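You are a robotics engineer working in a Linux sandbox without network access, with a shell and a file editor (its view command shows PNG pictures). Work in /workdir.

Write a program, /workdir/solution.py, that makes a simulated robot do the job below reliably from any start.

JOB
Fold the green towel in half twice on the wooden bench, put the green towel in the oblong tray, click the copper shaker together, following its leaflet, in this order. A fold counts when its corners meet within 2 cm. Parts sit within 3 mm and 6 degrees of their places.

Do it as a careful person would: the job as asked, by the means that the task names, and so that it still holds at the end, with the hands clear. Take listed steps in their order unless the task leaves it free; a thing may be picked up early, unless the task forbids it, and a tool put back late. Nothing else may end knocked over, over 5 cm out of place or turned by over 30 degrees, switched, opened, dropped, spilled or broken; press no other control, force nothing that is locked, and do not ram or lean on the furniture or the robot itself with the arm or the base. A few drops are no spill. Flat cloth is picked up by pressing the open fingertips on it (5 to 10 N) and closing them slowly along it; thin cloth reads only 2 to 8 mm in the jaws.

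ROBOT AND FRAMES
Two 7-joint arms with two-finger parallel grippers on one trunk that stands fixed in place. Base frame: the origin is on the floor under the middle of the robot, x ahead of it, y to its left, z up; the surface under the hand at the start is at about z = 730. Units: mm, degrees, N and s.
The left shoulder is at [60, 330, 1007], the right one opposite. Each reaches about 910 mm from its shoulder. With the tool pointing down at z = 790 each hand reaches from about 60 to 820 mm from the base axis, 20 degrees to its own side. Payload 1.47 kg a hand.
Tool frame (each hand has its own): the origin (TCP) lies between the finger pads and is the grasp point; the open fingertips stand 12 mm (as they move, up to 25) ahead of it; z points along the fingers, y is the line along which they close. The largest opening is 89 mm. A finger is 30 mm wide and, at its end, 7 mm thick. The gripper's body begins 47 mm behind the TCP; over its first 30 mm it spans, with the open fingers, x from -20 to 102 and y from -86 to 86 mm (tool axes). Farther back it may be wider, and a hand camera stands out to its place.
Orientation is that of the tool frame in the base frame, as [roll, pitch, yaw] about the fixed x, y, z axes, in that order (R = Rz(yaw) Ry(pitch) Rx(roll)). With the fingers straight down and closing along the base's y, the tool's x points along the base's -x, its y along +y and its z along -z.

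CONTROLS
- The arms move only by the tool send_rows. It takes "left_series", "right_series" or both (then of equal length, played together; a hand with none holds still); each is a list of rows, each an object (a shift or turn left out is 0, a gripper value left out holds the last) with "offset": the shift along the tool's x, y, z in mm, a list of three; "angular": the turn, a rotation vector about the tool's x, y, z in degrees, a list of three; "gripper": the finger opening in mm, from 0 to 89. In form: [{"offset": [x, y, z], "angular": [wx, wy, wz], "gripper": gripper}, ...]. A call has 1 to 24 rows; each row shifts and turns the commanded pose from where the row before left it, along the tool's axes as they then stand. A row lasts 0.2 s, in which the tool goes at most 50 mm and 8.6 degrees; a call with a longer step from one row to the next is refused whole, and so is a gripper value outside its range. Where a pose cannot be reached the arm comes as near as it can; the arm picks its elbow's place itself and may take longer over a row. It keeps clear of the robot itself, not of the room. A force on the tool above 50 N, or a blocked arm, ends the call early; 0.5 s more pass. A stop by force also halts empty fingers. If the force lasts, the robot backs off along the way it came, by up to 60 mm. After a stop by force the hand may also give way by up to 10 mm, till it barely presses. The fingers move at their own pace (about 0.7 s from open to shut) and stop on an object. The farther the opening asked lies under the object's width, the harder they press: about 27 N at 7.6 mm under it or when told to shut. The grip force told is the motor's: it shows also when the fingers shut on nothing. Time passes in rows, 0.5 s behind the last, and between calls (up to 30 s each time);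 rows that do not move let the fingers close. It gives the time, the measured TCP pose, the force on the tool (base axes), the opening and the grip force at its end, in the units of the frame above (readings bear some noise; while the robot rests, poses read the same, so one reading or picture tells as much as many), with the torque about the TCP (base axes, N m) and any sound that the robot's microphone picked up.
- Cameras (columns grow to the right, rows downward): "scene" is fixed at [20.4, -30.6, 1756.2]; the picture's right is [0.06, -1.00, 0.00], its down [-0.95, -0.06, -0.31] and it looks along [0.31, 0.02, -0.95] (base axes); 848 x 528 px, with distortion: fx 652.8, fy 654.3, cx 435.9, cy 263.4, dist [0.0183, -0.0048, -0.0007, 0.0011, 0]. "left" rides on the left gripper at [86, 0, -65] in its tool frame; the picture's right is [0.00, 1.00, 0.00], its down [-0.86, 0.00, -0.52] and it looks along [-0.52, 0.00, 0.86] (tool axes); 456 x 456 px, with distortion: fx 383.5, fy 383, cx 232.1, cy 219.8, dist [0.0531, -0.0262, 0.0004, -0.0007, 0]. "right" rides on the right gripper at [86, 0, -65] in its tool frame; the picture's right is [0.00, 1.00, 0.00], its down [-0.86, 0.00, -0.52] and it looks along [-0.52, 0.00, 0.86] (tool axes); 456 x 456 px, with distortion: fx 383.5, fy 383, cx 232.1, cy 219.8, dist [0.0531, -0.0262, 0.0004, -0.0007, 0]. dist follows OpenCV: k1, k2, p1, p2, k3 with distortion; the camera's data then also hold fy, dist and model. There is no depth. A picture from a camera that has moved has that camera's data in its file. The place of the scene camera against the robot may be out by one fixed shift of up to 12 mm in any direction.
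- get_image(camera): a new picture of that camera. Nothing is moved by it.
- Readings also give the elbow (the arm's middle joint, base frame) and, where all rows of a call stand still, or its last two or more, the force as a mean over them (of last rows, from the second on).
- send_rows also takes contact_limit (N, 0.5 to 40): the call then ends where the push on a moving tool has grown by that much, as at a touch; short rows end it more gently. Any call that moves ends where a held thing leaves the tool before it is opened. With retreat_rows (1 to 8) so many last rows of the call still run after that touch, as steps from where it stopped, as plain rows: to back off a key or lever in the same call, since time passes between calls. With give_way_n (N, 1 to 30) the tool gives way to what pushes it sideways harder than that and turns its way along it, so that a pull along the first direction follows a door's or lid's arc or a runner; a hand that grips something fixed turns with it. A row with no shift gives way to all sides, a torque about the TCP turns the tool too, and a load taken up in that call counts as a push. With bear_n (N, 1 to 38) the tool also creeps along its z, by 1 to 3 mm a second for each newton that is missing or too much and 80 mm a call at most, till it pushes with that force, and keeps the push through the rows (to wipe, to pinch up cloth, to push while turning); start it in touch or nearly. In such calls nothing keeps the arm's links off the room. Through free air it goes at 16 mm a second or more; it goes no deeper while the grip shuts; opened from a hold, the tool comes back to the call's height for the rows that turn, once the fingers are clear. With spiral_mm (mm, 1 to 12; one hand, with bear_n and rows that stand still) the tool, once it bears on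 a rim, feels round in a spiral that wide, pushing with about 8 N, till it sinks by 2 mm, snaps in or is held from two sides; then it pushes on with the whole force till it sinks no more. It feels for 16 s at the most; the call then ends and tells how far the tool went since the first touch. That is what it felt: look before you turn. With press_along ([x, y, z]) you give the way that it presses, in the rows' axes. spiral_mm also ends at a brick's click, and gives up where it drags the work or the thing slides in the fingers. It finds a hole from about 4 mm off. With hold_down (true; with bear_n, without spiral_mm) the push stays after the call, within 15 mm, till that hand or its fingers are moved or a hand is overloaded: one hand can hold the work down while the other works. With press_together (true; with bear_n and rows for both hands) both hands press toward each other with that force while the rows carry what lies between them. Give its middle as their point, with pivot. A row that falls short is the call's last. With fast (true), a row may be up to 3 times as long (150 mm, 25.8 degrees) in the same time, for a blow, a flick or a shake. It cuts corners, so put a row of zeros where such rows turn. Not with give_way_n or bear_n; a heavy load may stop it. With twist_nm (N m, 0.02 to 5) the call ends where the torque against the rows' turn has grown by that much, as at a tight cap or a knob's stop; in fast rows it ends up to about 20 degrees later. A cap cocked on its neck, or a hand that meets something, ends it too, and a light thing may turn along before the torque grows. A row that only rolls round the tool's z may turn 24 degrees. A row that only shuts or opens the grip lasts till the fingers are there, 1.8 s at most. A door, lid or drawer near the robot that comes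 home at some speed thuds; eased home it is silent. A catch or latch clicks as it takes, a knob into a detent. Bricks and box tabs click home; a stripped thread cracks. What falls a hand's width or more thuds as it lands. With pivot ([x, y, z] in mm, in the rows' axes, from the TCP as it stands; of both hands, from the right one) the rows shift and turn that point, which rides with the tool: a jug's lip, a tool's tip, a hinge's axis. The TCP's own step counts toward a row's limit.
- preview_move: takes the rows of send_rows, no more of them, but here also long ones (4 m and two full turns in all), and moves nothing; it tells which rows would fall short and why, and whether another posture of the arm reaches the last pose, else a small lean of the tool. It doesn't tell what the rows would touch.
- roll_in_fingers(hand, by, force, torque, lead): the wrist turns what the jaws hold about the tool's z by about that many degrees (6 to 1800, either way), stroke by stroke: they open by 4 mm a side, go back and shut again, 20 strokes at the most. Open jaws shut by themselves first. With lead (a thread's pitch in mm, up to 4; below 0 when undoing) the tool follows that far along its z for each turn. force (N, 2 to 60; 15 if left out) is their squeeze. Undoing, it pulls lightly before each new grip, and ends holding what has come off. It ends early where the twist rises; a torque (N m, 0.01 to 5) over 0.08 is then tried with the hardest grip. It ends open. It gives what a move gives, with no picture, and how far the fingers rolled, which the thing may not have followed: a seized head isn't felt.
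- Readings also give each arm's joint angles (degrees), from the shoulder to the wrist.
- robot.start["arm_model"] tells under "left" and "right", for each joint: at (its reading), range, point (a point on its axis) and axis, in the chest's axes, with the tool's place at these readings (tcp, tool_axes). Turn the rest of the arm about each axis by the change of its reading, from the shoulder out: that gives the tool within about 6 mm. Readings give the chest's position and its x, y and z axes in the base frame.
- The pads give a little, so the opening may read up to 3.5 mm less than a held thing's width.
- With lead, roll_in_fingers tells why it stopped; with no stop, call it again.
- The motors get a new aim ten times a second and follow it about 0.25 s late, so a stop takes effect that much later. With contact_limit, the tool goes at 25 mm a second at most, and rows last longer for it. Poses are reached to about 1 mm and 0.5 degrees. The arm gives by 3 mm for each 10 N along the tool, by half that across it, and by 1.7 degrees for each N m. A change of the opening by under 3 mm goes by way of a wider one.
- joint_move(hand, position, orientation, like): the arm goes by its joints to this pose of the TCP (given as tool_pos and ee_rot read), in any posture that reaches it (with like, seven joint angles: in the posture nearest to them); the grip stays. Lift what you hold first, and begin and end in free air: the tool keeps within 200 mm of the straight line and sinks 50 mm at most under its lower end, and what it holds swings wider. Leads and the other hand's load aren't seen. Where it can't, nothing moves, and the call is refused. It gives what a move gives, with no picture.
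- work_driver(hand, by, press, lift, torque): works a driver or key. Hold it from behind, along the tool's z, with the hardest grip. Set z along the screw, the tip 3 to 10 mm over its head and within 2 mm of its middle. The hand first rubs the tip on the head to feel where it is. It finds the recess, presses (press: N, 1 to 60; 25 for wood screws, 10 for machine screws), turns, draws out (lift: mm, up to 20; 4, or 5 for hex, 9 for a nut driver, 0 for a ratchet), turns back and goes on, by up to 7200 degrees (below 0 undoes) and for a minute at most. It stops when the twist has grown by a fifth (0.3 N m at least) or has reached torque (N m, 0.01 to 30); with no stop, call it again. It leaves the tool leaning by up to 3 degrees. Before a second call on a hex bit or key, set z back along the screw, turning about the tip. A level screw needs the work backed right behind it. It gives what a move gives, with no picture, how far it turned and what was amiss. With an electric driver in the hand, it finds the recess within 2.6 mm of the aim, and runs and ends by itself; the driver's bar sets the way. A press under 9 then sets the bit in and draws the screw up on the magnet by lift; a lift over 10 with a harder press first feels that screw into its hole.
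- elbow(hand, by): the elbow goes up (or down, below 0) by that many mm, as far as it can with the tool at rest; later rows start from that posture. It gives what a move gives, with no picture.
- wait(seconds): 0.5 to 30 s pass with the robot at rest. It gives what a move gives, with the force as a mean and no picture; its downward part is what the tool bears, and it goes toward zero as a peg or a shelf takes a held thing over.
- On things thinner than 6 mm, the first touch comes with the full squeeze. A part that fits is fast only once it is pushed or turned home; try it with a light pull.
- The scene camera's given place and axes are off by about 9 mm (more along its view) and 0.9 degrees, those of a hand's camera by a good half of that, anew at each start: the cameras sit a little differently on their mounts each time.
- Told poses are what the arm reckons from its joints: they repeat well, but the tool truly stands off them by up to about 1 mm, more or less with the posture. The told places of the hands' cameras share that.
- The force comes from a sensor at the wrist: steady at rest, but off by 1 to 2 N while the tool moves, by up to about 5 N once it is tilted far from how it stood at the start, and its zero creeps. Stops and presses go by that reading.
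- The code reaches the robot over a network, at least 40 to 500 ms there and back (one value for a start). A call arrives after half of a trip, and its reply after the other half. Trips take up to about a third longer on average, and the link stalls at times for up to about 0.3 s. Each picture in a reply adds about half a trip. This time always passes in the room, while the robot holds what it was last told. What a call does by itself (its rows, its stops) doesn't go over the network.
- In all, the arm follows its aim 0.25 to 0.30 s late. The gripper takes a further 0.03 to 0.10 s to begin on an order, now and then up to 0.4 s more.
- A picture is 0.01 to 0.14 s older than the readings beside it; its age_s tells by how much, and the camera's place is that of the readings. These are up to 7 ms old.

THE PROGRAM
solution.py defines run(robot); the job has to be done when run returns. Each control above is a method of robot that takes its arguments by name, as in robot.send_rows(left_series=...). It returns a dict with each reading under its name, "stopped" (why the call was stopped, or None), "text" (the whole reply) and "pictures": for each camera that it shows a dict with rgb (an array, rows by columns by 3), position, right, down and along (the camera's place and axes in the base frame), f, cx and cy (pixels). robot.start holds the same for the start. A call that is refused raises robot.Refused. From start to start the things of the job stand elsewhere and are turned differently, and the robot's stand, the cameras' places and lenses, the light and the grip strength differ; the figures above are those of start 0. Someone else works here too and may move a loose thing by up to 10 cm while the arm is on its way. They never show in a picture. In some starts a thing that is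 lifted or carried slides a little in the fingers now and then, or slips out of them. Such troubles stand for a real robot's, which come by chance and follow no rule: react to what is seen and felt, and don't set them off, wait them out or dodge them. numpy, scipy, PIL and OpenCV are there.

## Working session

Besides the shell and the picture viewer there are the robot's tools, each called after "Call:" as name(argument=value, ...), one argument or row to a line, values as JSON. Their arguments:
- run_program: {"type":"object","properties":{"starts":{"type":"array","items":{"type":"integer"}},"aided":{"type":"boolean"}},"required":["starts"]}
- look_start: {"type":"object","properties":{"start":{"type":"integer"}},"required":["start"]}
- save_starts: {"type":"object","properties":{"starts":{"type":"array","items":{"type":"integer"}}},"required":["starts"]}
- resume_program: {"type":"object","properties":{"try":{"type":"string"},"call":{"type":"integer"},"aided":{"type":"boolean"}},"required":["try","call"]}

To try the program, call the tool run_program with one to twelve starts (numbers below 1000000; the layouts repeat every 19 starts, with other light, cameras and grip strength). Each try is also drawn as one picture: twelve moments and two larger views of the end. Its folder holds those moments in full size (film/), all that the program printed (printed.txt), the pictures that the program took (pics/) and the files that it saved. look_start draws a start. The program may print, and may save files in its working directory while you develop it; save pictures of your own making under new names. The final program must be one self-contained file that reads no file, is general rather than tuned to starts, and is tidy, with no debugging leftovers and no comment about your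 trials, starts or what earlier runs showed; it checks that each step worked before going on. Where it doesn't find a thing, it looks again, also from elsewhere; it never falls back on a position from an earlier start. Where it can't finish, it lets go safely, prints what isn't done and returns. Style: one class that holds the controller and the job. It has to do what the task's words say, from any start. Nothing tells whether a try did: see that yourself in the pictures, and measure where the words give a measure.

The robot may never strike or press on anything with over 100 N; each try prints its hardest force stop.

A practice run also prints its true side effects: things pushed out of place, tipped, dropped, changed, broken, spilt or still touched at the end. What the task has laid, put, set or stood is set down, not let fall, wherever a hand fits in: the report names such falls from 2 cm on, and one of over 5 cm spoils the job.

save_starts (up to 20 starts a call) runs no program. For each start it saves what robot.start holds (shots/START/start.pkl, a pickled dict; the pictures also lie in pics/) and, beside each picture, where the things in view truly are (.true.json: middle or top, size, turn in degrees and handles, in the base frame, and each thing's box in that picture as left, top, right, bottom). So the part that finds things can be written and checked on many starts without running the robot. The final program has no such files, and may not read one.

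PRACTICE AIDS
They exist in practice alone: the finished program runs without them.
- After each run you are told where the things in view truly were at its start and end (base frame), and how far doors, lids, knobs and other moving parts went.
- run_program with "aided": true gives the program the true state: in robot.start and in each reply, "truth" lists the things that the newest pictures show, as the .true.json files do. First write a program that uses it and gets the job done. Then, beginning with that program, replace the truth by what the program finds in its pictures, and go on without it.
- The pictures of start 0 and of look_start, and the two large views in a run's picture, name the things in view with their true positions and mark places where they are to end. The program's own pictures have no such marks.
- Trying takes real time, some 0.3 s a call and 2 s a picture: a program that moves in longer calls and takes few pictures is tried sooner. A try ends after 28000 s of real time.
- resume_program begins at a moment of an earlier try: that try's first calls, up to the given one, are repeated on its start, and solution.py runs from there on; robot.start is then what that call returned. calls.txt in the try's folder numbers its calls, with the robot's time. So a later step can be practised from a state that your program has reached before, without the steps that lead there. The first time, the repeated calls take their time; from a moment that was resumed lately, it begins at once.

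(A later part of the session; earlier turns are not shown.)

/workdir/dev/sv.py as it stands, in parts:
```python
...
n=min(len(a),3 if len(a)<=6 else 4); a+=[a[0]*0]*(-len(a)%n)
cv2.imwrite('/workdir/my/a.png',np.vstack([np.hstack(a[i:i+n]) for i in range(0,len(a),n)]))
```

View /workdir/runs/128_start166/film.png

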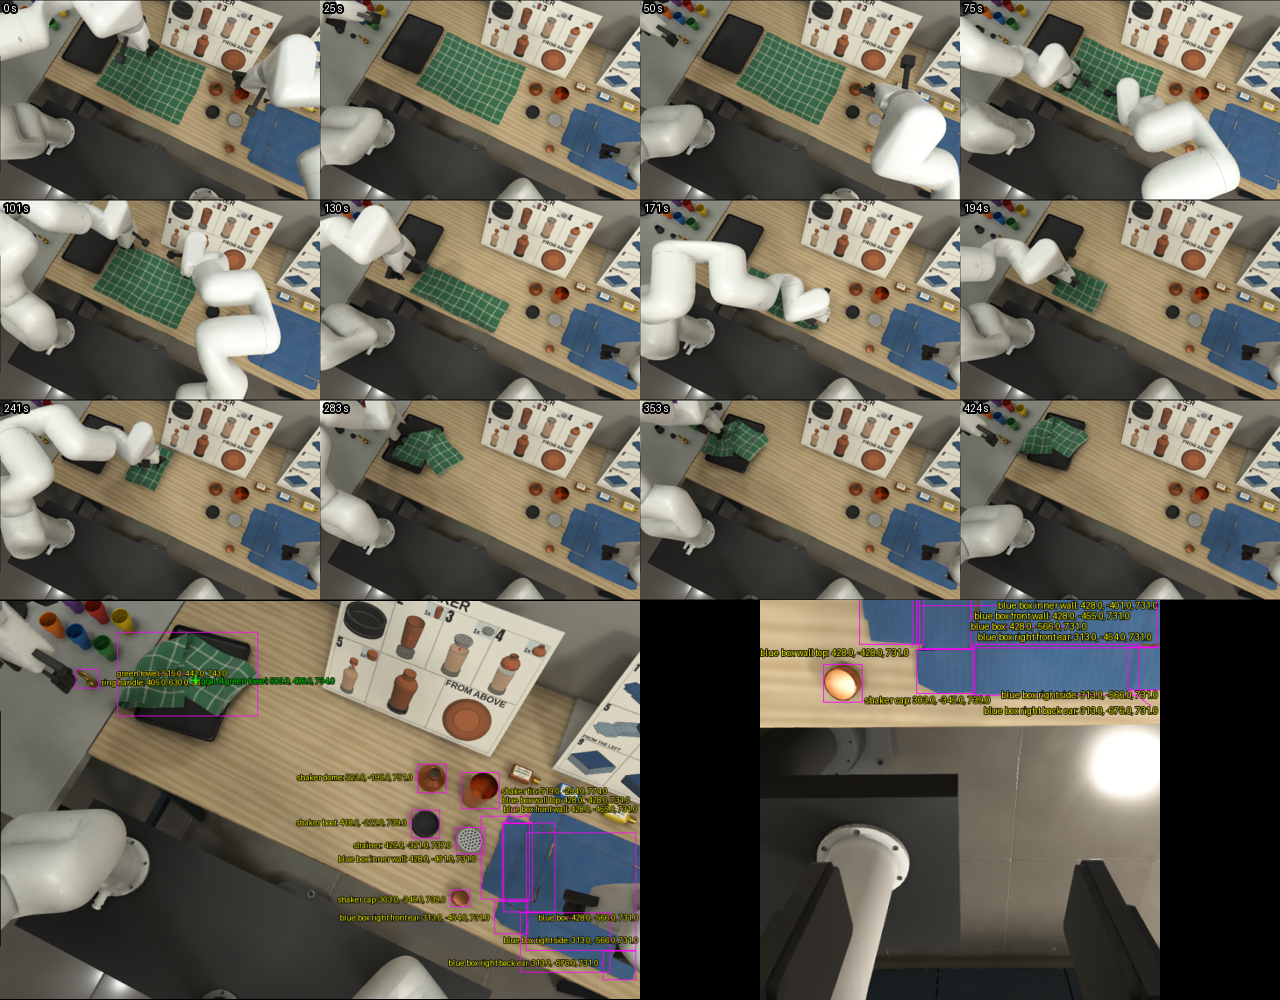

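```bash
cd /workdir/dev; cat a_geom.py; cat c_ctrl.py; cat f_main.py
```

```text
"""Fold the towel twice, lay it in the tray and click the shaker together.

Lengths are in mm and angles in degrees, in the robot's base frame. A pose is the vector
[x, y, z, heading, tilt x, tilt y]: the heading is the way the hand camera stands out, and the
tilt is a rotation vector that leans the fingers away from straight down.
"""
from collections import namedtuple
from types import SimpleNamespace

import cv2
import numpy as np
from scipy.optimize import least_squares
from scipy.spatial import cKDTree
from scipy.spatial.transform import Rotation

HANDS = ("left", "right")
SIDE = {"left": 1, "right": -1}
OTHER = {"left": "right", "right": "left"}
BENCH_Z = 730.0
LAYER = 1.5
CLOTH_Z = BENCH_Z + LAYER
REACH = 718.0
OPEN = 89.0
CLEAR = 185.0
CAMERA_PLACE = np.array([86.0, 0.0, -65.0])
CAMERA_SLANT = 31.2
HAND_BOXES = [[(-22, -86, -120), (22, 86, -42)], [(0, -32, -110), (104, 32, -47)], [(-46, -46, -300), (46, 46, -80)]]
RAISE = 72.0
MOUNT_SPREAD = np.array([5.0, 5.0, 8.0, 0.5, 0.5, 0.5])
FOLD_SLACK = 26.0
ARCH = np.linspace(0.0, 1.0, 16)
# The pinches tried in turn on the end of the once folded towel: depth, lane, tilt, greatest thickness in the jaws.
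END_PINCHES = ((41, 66, 0.5, 9.3), (43, 72, 0.5, 9.3), (40, 60, 0.5, 14), (47, 66, 2.0, 14))
# The pinches tried in turn on the long fold of the twice folded towel: depth, lane.
FOLD_PINCHES = ((75, -5), (72, -9), (75, 0), (64, -8))
TRAY_SIZE = np.array([268.0, 203.0])
TRAY_CORNER = 14.0
TRAY_FLOOR_Z = BENCH_Z + 4.0
TRAY_RIM_Z = BENCH_Z + 20.0

# The shaker's parts in the leaflet's order. rings: radius and height of the circles that make the outline;
# lip: those of its sharpest edge, across which the colour `mix` rises outward; seat: the foot's height in
# the finished shaker; hold: how far above the foot the fingertips end; rests: the tilts at which it can lie
# with another outline than upright; marked: whether its top has dark marks, if only they tell it from its foot.
Part = namedtuple("Part", "name colour size rings lip mix seat hold snaps rests marked", defaults=(False, (), None))
PARTS = (
    Part("boot", "black", 58, rings=[(29, 0), (29, 18)], lip=[(29, 0), (29, 18)], mix=(1, 1, 1),
         seat=0.0, hold=4.0),
    Part("tin", "copper", 58, rings=[(22.5, 0), (29, 88)], lip=[(27.5, 88)], mix=(1, 0, 0),
         seat=4.0, hold=60.0, rests=(86, 180)),
    Part("strainer", "pale", 58, rings=[(25, 0), (29, 13.5)], lip=[(29, 13)], mix=(1, 0, -1),
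         seat=80.0, hold=7.0, marked=True),
    Part("dome", "copper", 63, rings=[(31.5, 0), (31, 12), (25, 25), (14, 43)], lip=[(11.5, 43)], mix=(1, 0, -1),
         seat=81.5, hold=2.5, snaps=True, rests=(118, 180)),
    Part("cap", "copper", 34, rings=[(17, 0), (16.5, 19)], lip=[(17, 0), (16.5, 18)], mix=(0, 1, 1),
         seat=113.0, hold=5.0, snaps=True, rests=(91,), marked=False),
)


# ---------------------------------------------------------------- geometry

def wrap(angle, period=360.0):
    return (angle + period / 2) % period - period / 2


def bearing(v):
    return float(np.degrees(np.arctan2(v[1], v[0])))


def direction(angle):
    return np.array([np.cos(np.radians(angle)), np.sin(np.radians(angle))])


def across(v):
    return np.array([-v[1], v[0]])


def unit(v):
    return np.asarray(v, float) / np.linalg.norm(v)


def distance(a, b):
    return float(np.hypot(a[0] - b[0], a[1] - b[1]))


def pose(xy, z, heading, tilt=(0.0, 0.0)):
    return np.array([xy[0], xy[1], z, heading, tilt[0], tilt[1]], float)


def shifted(p, xy=(0.0, 0.0), z=0.0):
    return p + np.array([xy[0], xy[1], z, 0.0, 0.0, 0.0])


def lean(toward, angle):
    """The tilt that points the fingers by `angle` toward the bearing `toward`."""
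    return -across(direction(toward)) * angle


def axes(p):
    upright = Rotation.from_euler("xz", [180.0, p[3]], degrees=True)
    return (Rotation.from_rotvec([p[4], p[5], 0.0], degrees=True) * upright).as_matrix()


def tips(opening):
    """How far the fingertips stand ahead of the TCP; they swing forward as the jaws shut."""
    return float(np.sqrt(55.0 ** 2 - (opening / 2 - 9.5) ** 2) - 30.0)


def view_pose(target, height, heading, slant=0.0):
    """The pose from which the hand camera, `height` above the bench, looks at `target`."""
    p = pose((0, 0), 0, heading, lean(heading, CAMERA_SLANT - slant))
    camera = np.append(target[:2] + direction(heading) * height * np.tan(np.radians(slant)), BENCH_Z + height)
    p[:3] = camera - axes(p) @ CAMERA_PLACE
    return p


def circle(count):
    return direction(np.arange(count) * 360.0 / count).T


def room(p, opening, points):
    """The least distance of these points from the hand at this pose; below 0 inside it."""
    boxes = np.array([[(-15, -opening / 2 - 14, -40), (15, opening / 2 + 14, tips(opening))]] + HAND_BOXES)
    local = ((points - p[:3]) @ axes(p))[:, None]
    return float(np.maximum(boxes[:, 0] - local, local - boxes[:, 1]).max(-1).min(initial=1000.0))

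class Job:
    """The controller of both arms and the steps of the job."""

    def __init__(self, robot):
        self.robot = robot
        self.state = robot.start
        self.arm_model = robot.start["arm_model"]
        self.chest = np.array(robot.start["chest position"], float)
        self.shoulder = {hand: self.chest[:2] + self.arm_model[hand]["point"][0][:2] for hand in HANDS}
        self.mount = {camera: np.zeros(6) for camera in ("scene",) + HANDS}
        self.tray = None
        self.places = {}
        self.leaflet = np.zeros((0, 2))
        self.snaps = 0
        self.left_to_do = ["folding the towel twice", "putting it in the tray", "clicking the shaker together"]

    # ------------------------------------------------------------ controller

    def call(self, control, **arguments):
        reply = getattr(self.robot, control)(**arguments)
        if "left_tool_pos" in reply:
            self.state = reply
        self.snaps += any(line.startswith("heard") and "snap" in line for line in reply["text"].splitlines())
        return reply

    def picture(self, camera):
        return self.call("get_image", camera=camera)["pictures"][camera]

    def look(self, camera):
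        return make_view(self.picture(camera), self.mount[camera])

    def width(self, hand):
        return self.state[hand + "_grip_width"]

    def azimuth(self, hand, xy):
        return bearing(np.asarray(xy[:2]) - self.shoulder[hand])

    def unwound(self, hand, p):
        """The pose with its heading counted so that turning to it never crosses the wrist's end stop."""
        out = self.azimuth(hand, p)
        return pose(p, p[2], out + wrap(p[3] - out), p[4:])

    def where(self, hand):
        turn = Rotation.from_euler("xyz", self.state[hand + "_ee_rot"], degrees=True)
        tilt = Rotation.align_vectors([turn.as_matrix()[:, 2]], [[0.0, 0.0, -1.0]])[0]
        place = self.state[hand + "_tool_pos"]
        heading = bearing((tilt.inv() * turn).as_matrix()[:, 0])
        return self.unwound(hand, pose(place, place[2], heading, tilt.as_rotvec(degrees=True)))

    def move(self, paths, step=45.0, turn=7.0, **options):
        """Take each hand through its list of (pose, opening), in step; False if that was cut short."""
        at = {hand: self.where(hand) for hand in paths}
        rows = {hand: [] for hand in paths}
        for points in zip(*paths.values()):
            goal = {hand: self.unwound(hand, p) for hand, (p, _) in zip(paths, points)}
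            ways = [goal[hand] - at[hand] for hand in paths]
            count = 1 + int(max(max(np.linalg.norm(way[:3]) / step, np.linalg.norm(way[3:]) / turn) for way in ways))
            for hand, (_, opening) in zip(paths, points):
                stations = np.linspace(at[hand], goal[hand], count + 1)
                for a, b in zip(stations, stations[1:]):
                    row = {"offset": (axes(a).T @ (b - a)[:3]).tolist(),
                           "angular": Rotation.from_matrix(axes(a).T @ axes(b)).as_rotvec(degrees=True).tolist()}
                    if opening is not None:
                        row["gripper"] = float(opening)
                    rows[hand].append(row)
            at = goal
        for first in range(0, max(map(len, rows.values())), 24):
            series = {hand + "_series": rows[hand][first:first + 24] for hand in rows}
            reply = self.call("send_rows", **series, **options)
            if reply["stopped"] or "out of reach" in reply["text"]:
                return False
        return True

    def posture(self, hand, p):
        """Joint angles that reach the pose with the elbow up, and by how much they miss it."""
        model = self.arm_model[hand]
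        p = self.unwound(hand, p)
        out, wanted, sign = self.azimuth(hand, p), axes(p), np.sign(model["axis"][0][2])

        def miss(angles):
            tcp, frame = np.array(model["tcp"], float), np.array(model["tool_axes"], float).T
            for k in reversed(range(7)):
                turn = Rotation.from_rotvec(unit(model["axis"][k]) * (angles[k] - model["at"][k]), degrees=True)
                tcp, frame = model["point"][k] + turn.apply(tcp - model["point"][k]), turn.as_matrix() @ frame
            return np.r_[self.chest + tcp - p[:3], 200 * (frame - wanted).ravel(), 0.05 * angles[2]]

        low, high = np.array(model["range"]).T
        guess = np.clip([sign * out, 0.0, 0.0, 100.0, 0.0, 70.0, -sign * (p[3] - out)], low + 1, high - 1)
        fit = least_squares(miss, guess, bounds=(low, high), max_nfev=30)
        return fit.x, float(np.linalg.norm(fit.fun[:-1]))

    def swing(self, hand, *choices):
        """Go through free air to the first of these poses that the arm can take; False if there is none."""
        for p in choices:
            angles, miss = self.posture(hand, p)
            if miss > 5.0:
                continue
            try:
                reply = self.call("joint_move", hand=hand, position=p[:3].tolist(), like=angles.tolist(),
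                                  orientation=Rotation.from_matrix(axes(p)).as_euler("xyz", degrees=True).tolist())
            except self.robot.Refused:
                if self.move({hand: [(p, None)]}):
                    return True
            else:
                if not reply["stopped"]:
                    return True
        return False

    def rise(self, hands, height=220.0):
        """Lift these hands straight up to that height above the bench."""
        for _ in range(2):
            low = {hand: self.where(hand) for hand in hands if self.where(hand)[2] < BENCH_Z + height - 8}
            if low:
                self.move({hand: [(pose(p, BENCH_Z + height, p[3], p[4:]), None)] for hand, p in low.items()})

    def grip(self, hands, opening):
        if any(abs(self.width(hand) - opening) > 3 for hand in hands):
            self.move({hand: [(self.where(hand), opening)] * 3 for hand in hands})

    def park(self, hand):
        self.rise([hand])
        place = pose(self.shoulder[hand] + [240.0, SIDE[hand] * 140.0], BENCH_Z + 320, 0.0)
        if np.abs(self.where(hand) - place).max() > 10:
            self.swing(hand, place)

    def view_from_above(self, hand, target, height, heading=0.0, slant=3.0):
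        """Aim the hand camera at `target`, from another side if the arm cannot do it from this one."""
        self.rise([hand])
        self.grip([hand], OPEN)
        out = self.azimuth(hand, target)
        self.swing(hand, view_pose(target, height, heading, slant),
                   *(view_pose(target, height, out, other) for other in (0.0, 15.0, -15.0, -30.0)))
        return self.picture(hand)


    # ------------------------------------------------------------ the job

    def do(self):
        self.rise(HANDS, 330)
        self.park("right")
        self.park("left")
        middle = self.find_towel()
        self.calibrate("left", middle)
        self.find_tray(middle + [0.0, 330.0])
        self.park("left")
        self.calibrate("right", middle)
        beside = middle - [0.0, 345.0]
        self.find_parts(PARTS[0], beside)
        towel = self.survey_towel("right", middle, 1)
        bench_edge = see_bench_edge(towel)
        towel = self.draw_near(towel, bench_edge)
        freed = self.free_towel(towel)
        flat = self.flatten(freed)
        strip = self.first_fold(flat, creased=freed is not towel)
        towel = self.second_fold(self.make_room(strip, bench_edge))
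        self.left_to_do.pop(0)
        self.even_up(self.lay_in_tray(self.turn_to_tray(towel)), flat)
        self.left_to_do.pop(0)
        if self.V.get("shaker", 1): self.build_shaker(beside, middle)
        self.left_to_do.pop(0)

    def stand_clear(self):
        """Let go of whatever is held, close above where it rests, and take both hands away."""
        for hand in HANDS:
            if self.state[hand + "_grasp_force"] > 2:
                here = self.where(hand)
                self.move({hand: [(pose(here, BENCH_Z + 8 + tips(self.width(hand)), here[3]), None)]},
                          step=5, contact_limit=4.0)
                self.grip([hand], min(self.width(hand) + 18, OPEN))
        for hand in HANDS:
            self.park(hand)
```

```bash
cd /workdir; sed -n 100,135p runs/128_start166/calls.txt | tr '\n' ';'; ls runs/128_start166/pics | grep png | tr '\n' ' '; cat > dev/mp.py <<'E'
"""mp.py RUN_startN:num..: the run's own pictures side by side"""
import sys,glob,cv2,numpy as np
a=[cv2.imread(glob.glob(f'/workdir/runs/{x.split(":")[0]}/pics/{int(x.split(":")[1]):03d}_*.png')[0]) for x in sys.argv[1:]]
n=3 if len(a)<=6 else 4; s=456 if n==3 else 330; a=[cv2.resize(i,(s,s),interpolation=cv2.INTER_AREA) for i in a]
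for i,x in zip(a,sys.argv[1:]): cv2.putText(i,x,(4,16),0,0.5,(0,255,255),1)
a+=[a[0]*0]*(-len(a)%n); cv2.imwrite('/workdir/my/a.png',np.vstack([np.hstack(a[i:i+n]) for i in range(0,len(a),n)]))
E
python3 dev/mp.py 128_start164:{93,105,117,123,125,148}
```

```text
100 237.4 s send_rows;101 240.9 s send_rows;102 242.9 s send_rows;103 244.7 s send_rows;104 246.6 s joint_move;105 247.0 s get_image;106 248.9 s joint_move;107 251.2 s send_rows;108 253.9 s send_rows;109 258.8 s send_rows;110 260.9 s send_rows;111 266.7 s send_rows;112 268.5 s send_rows;113 270.6 s send_rows;114 273.5 s send_rows;115 274.9 s send_rows;116 277.7 s joint_move;117 279.8 s send_rows;118 282.6 s send_rows;119 283.7 s send_rows;120 285.6 s send_rows;121 287.6 s send_rows;122 290.6 s joint_move;123 291.0 s get_image;124 292.7 s joint_move;125 293.1 s get_image;126 294.9 s joint_move;127 295.4 s get_image;128 297.9 s joint_move;129 300.9 s send_rows;130 303.6 s send_rows;131 308.3 s send_rows;132 310.3 s send_rows;133 312.9 s send_rows;134 315.0 s send_rows;135 318.0 s send_rows;000_left.png 000_right.png 000_scene.png 005_scene.png 007_left.png 010_left.png 012_left.png 015_left.png 019_right.png 022_right.png 025_right.png 027_right.png 030_right.png 032_right.png 035_right.png 048_right.png 058_left.png 059_right.png 075_left.png 089_left.png 095_scene.png 097_scene.png 120_left.png 122_left.png 133_left.png 154_left.png 156_left.png 158_left.png 178_left.png 180_left.png 182_left.png 201_left.png 203_left.png 222_left.png 224_left.png 
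```

View /workdir/my/a.png

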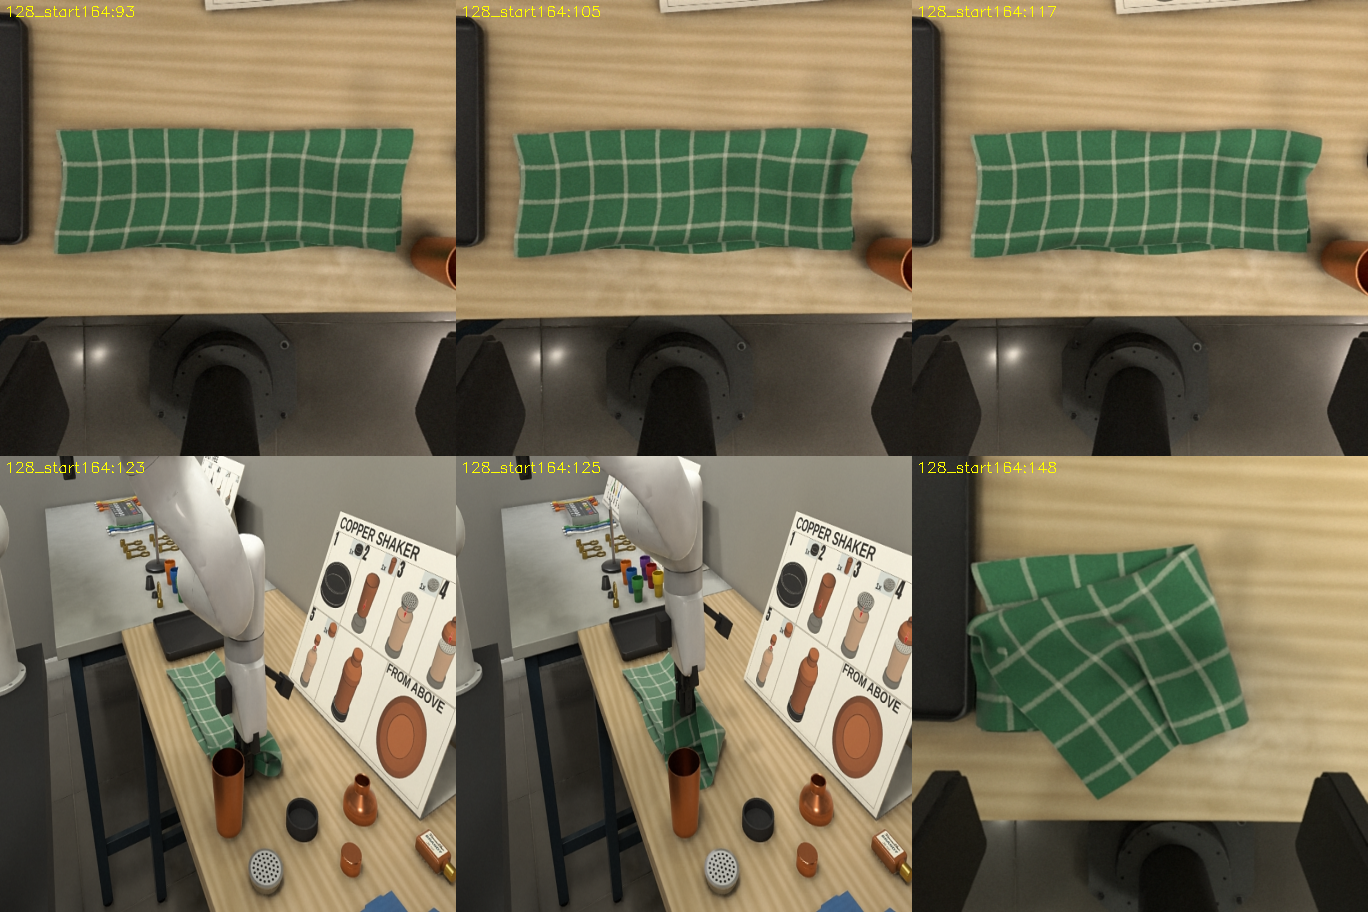

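```bash
cd /workdir; python3 - <<'E'
import cv2,numpy as np
a=[cv2.resize(cv2.imread(f'runs/128_start164/pics/{n}_scene.png')[220:450,290:590],None,fx=2.25,fy=2.25,interpolation=cv2.INTER_CUBIC) for n in (123,125)]
b=[cv2.resize(cv2.imread(f'runs/128_start166/pics/{n}_left.png'),(450,450)) for n in (120,133,154)]
cv2.imwrite('my/a.png',np.vstack([np.hstack(a),np.hstack(b)]))
E
```

```text
(no output)
```

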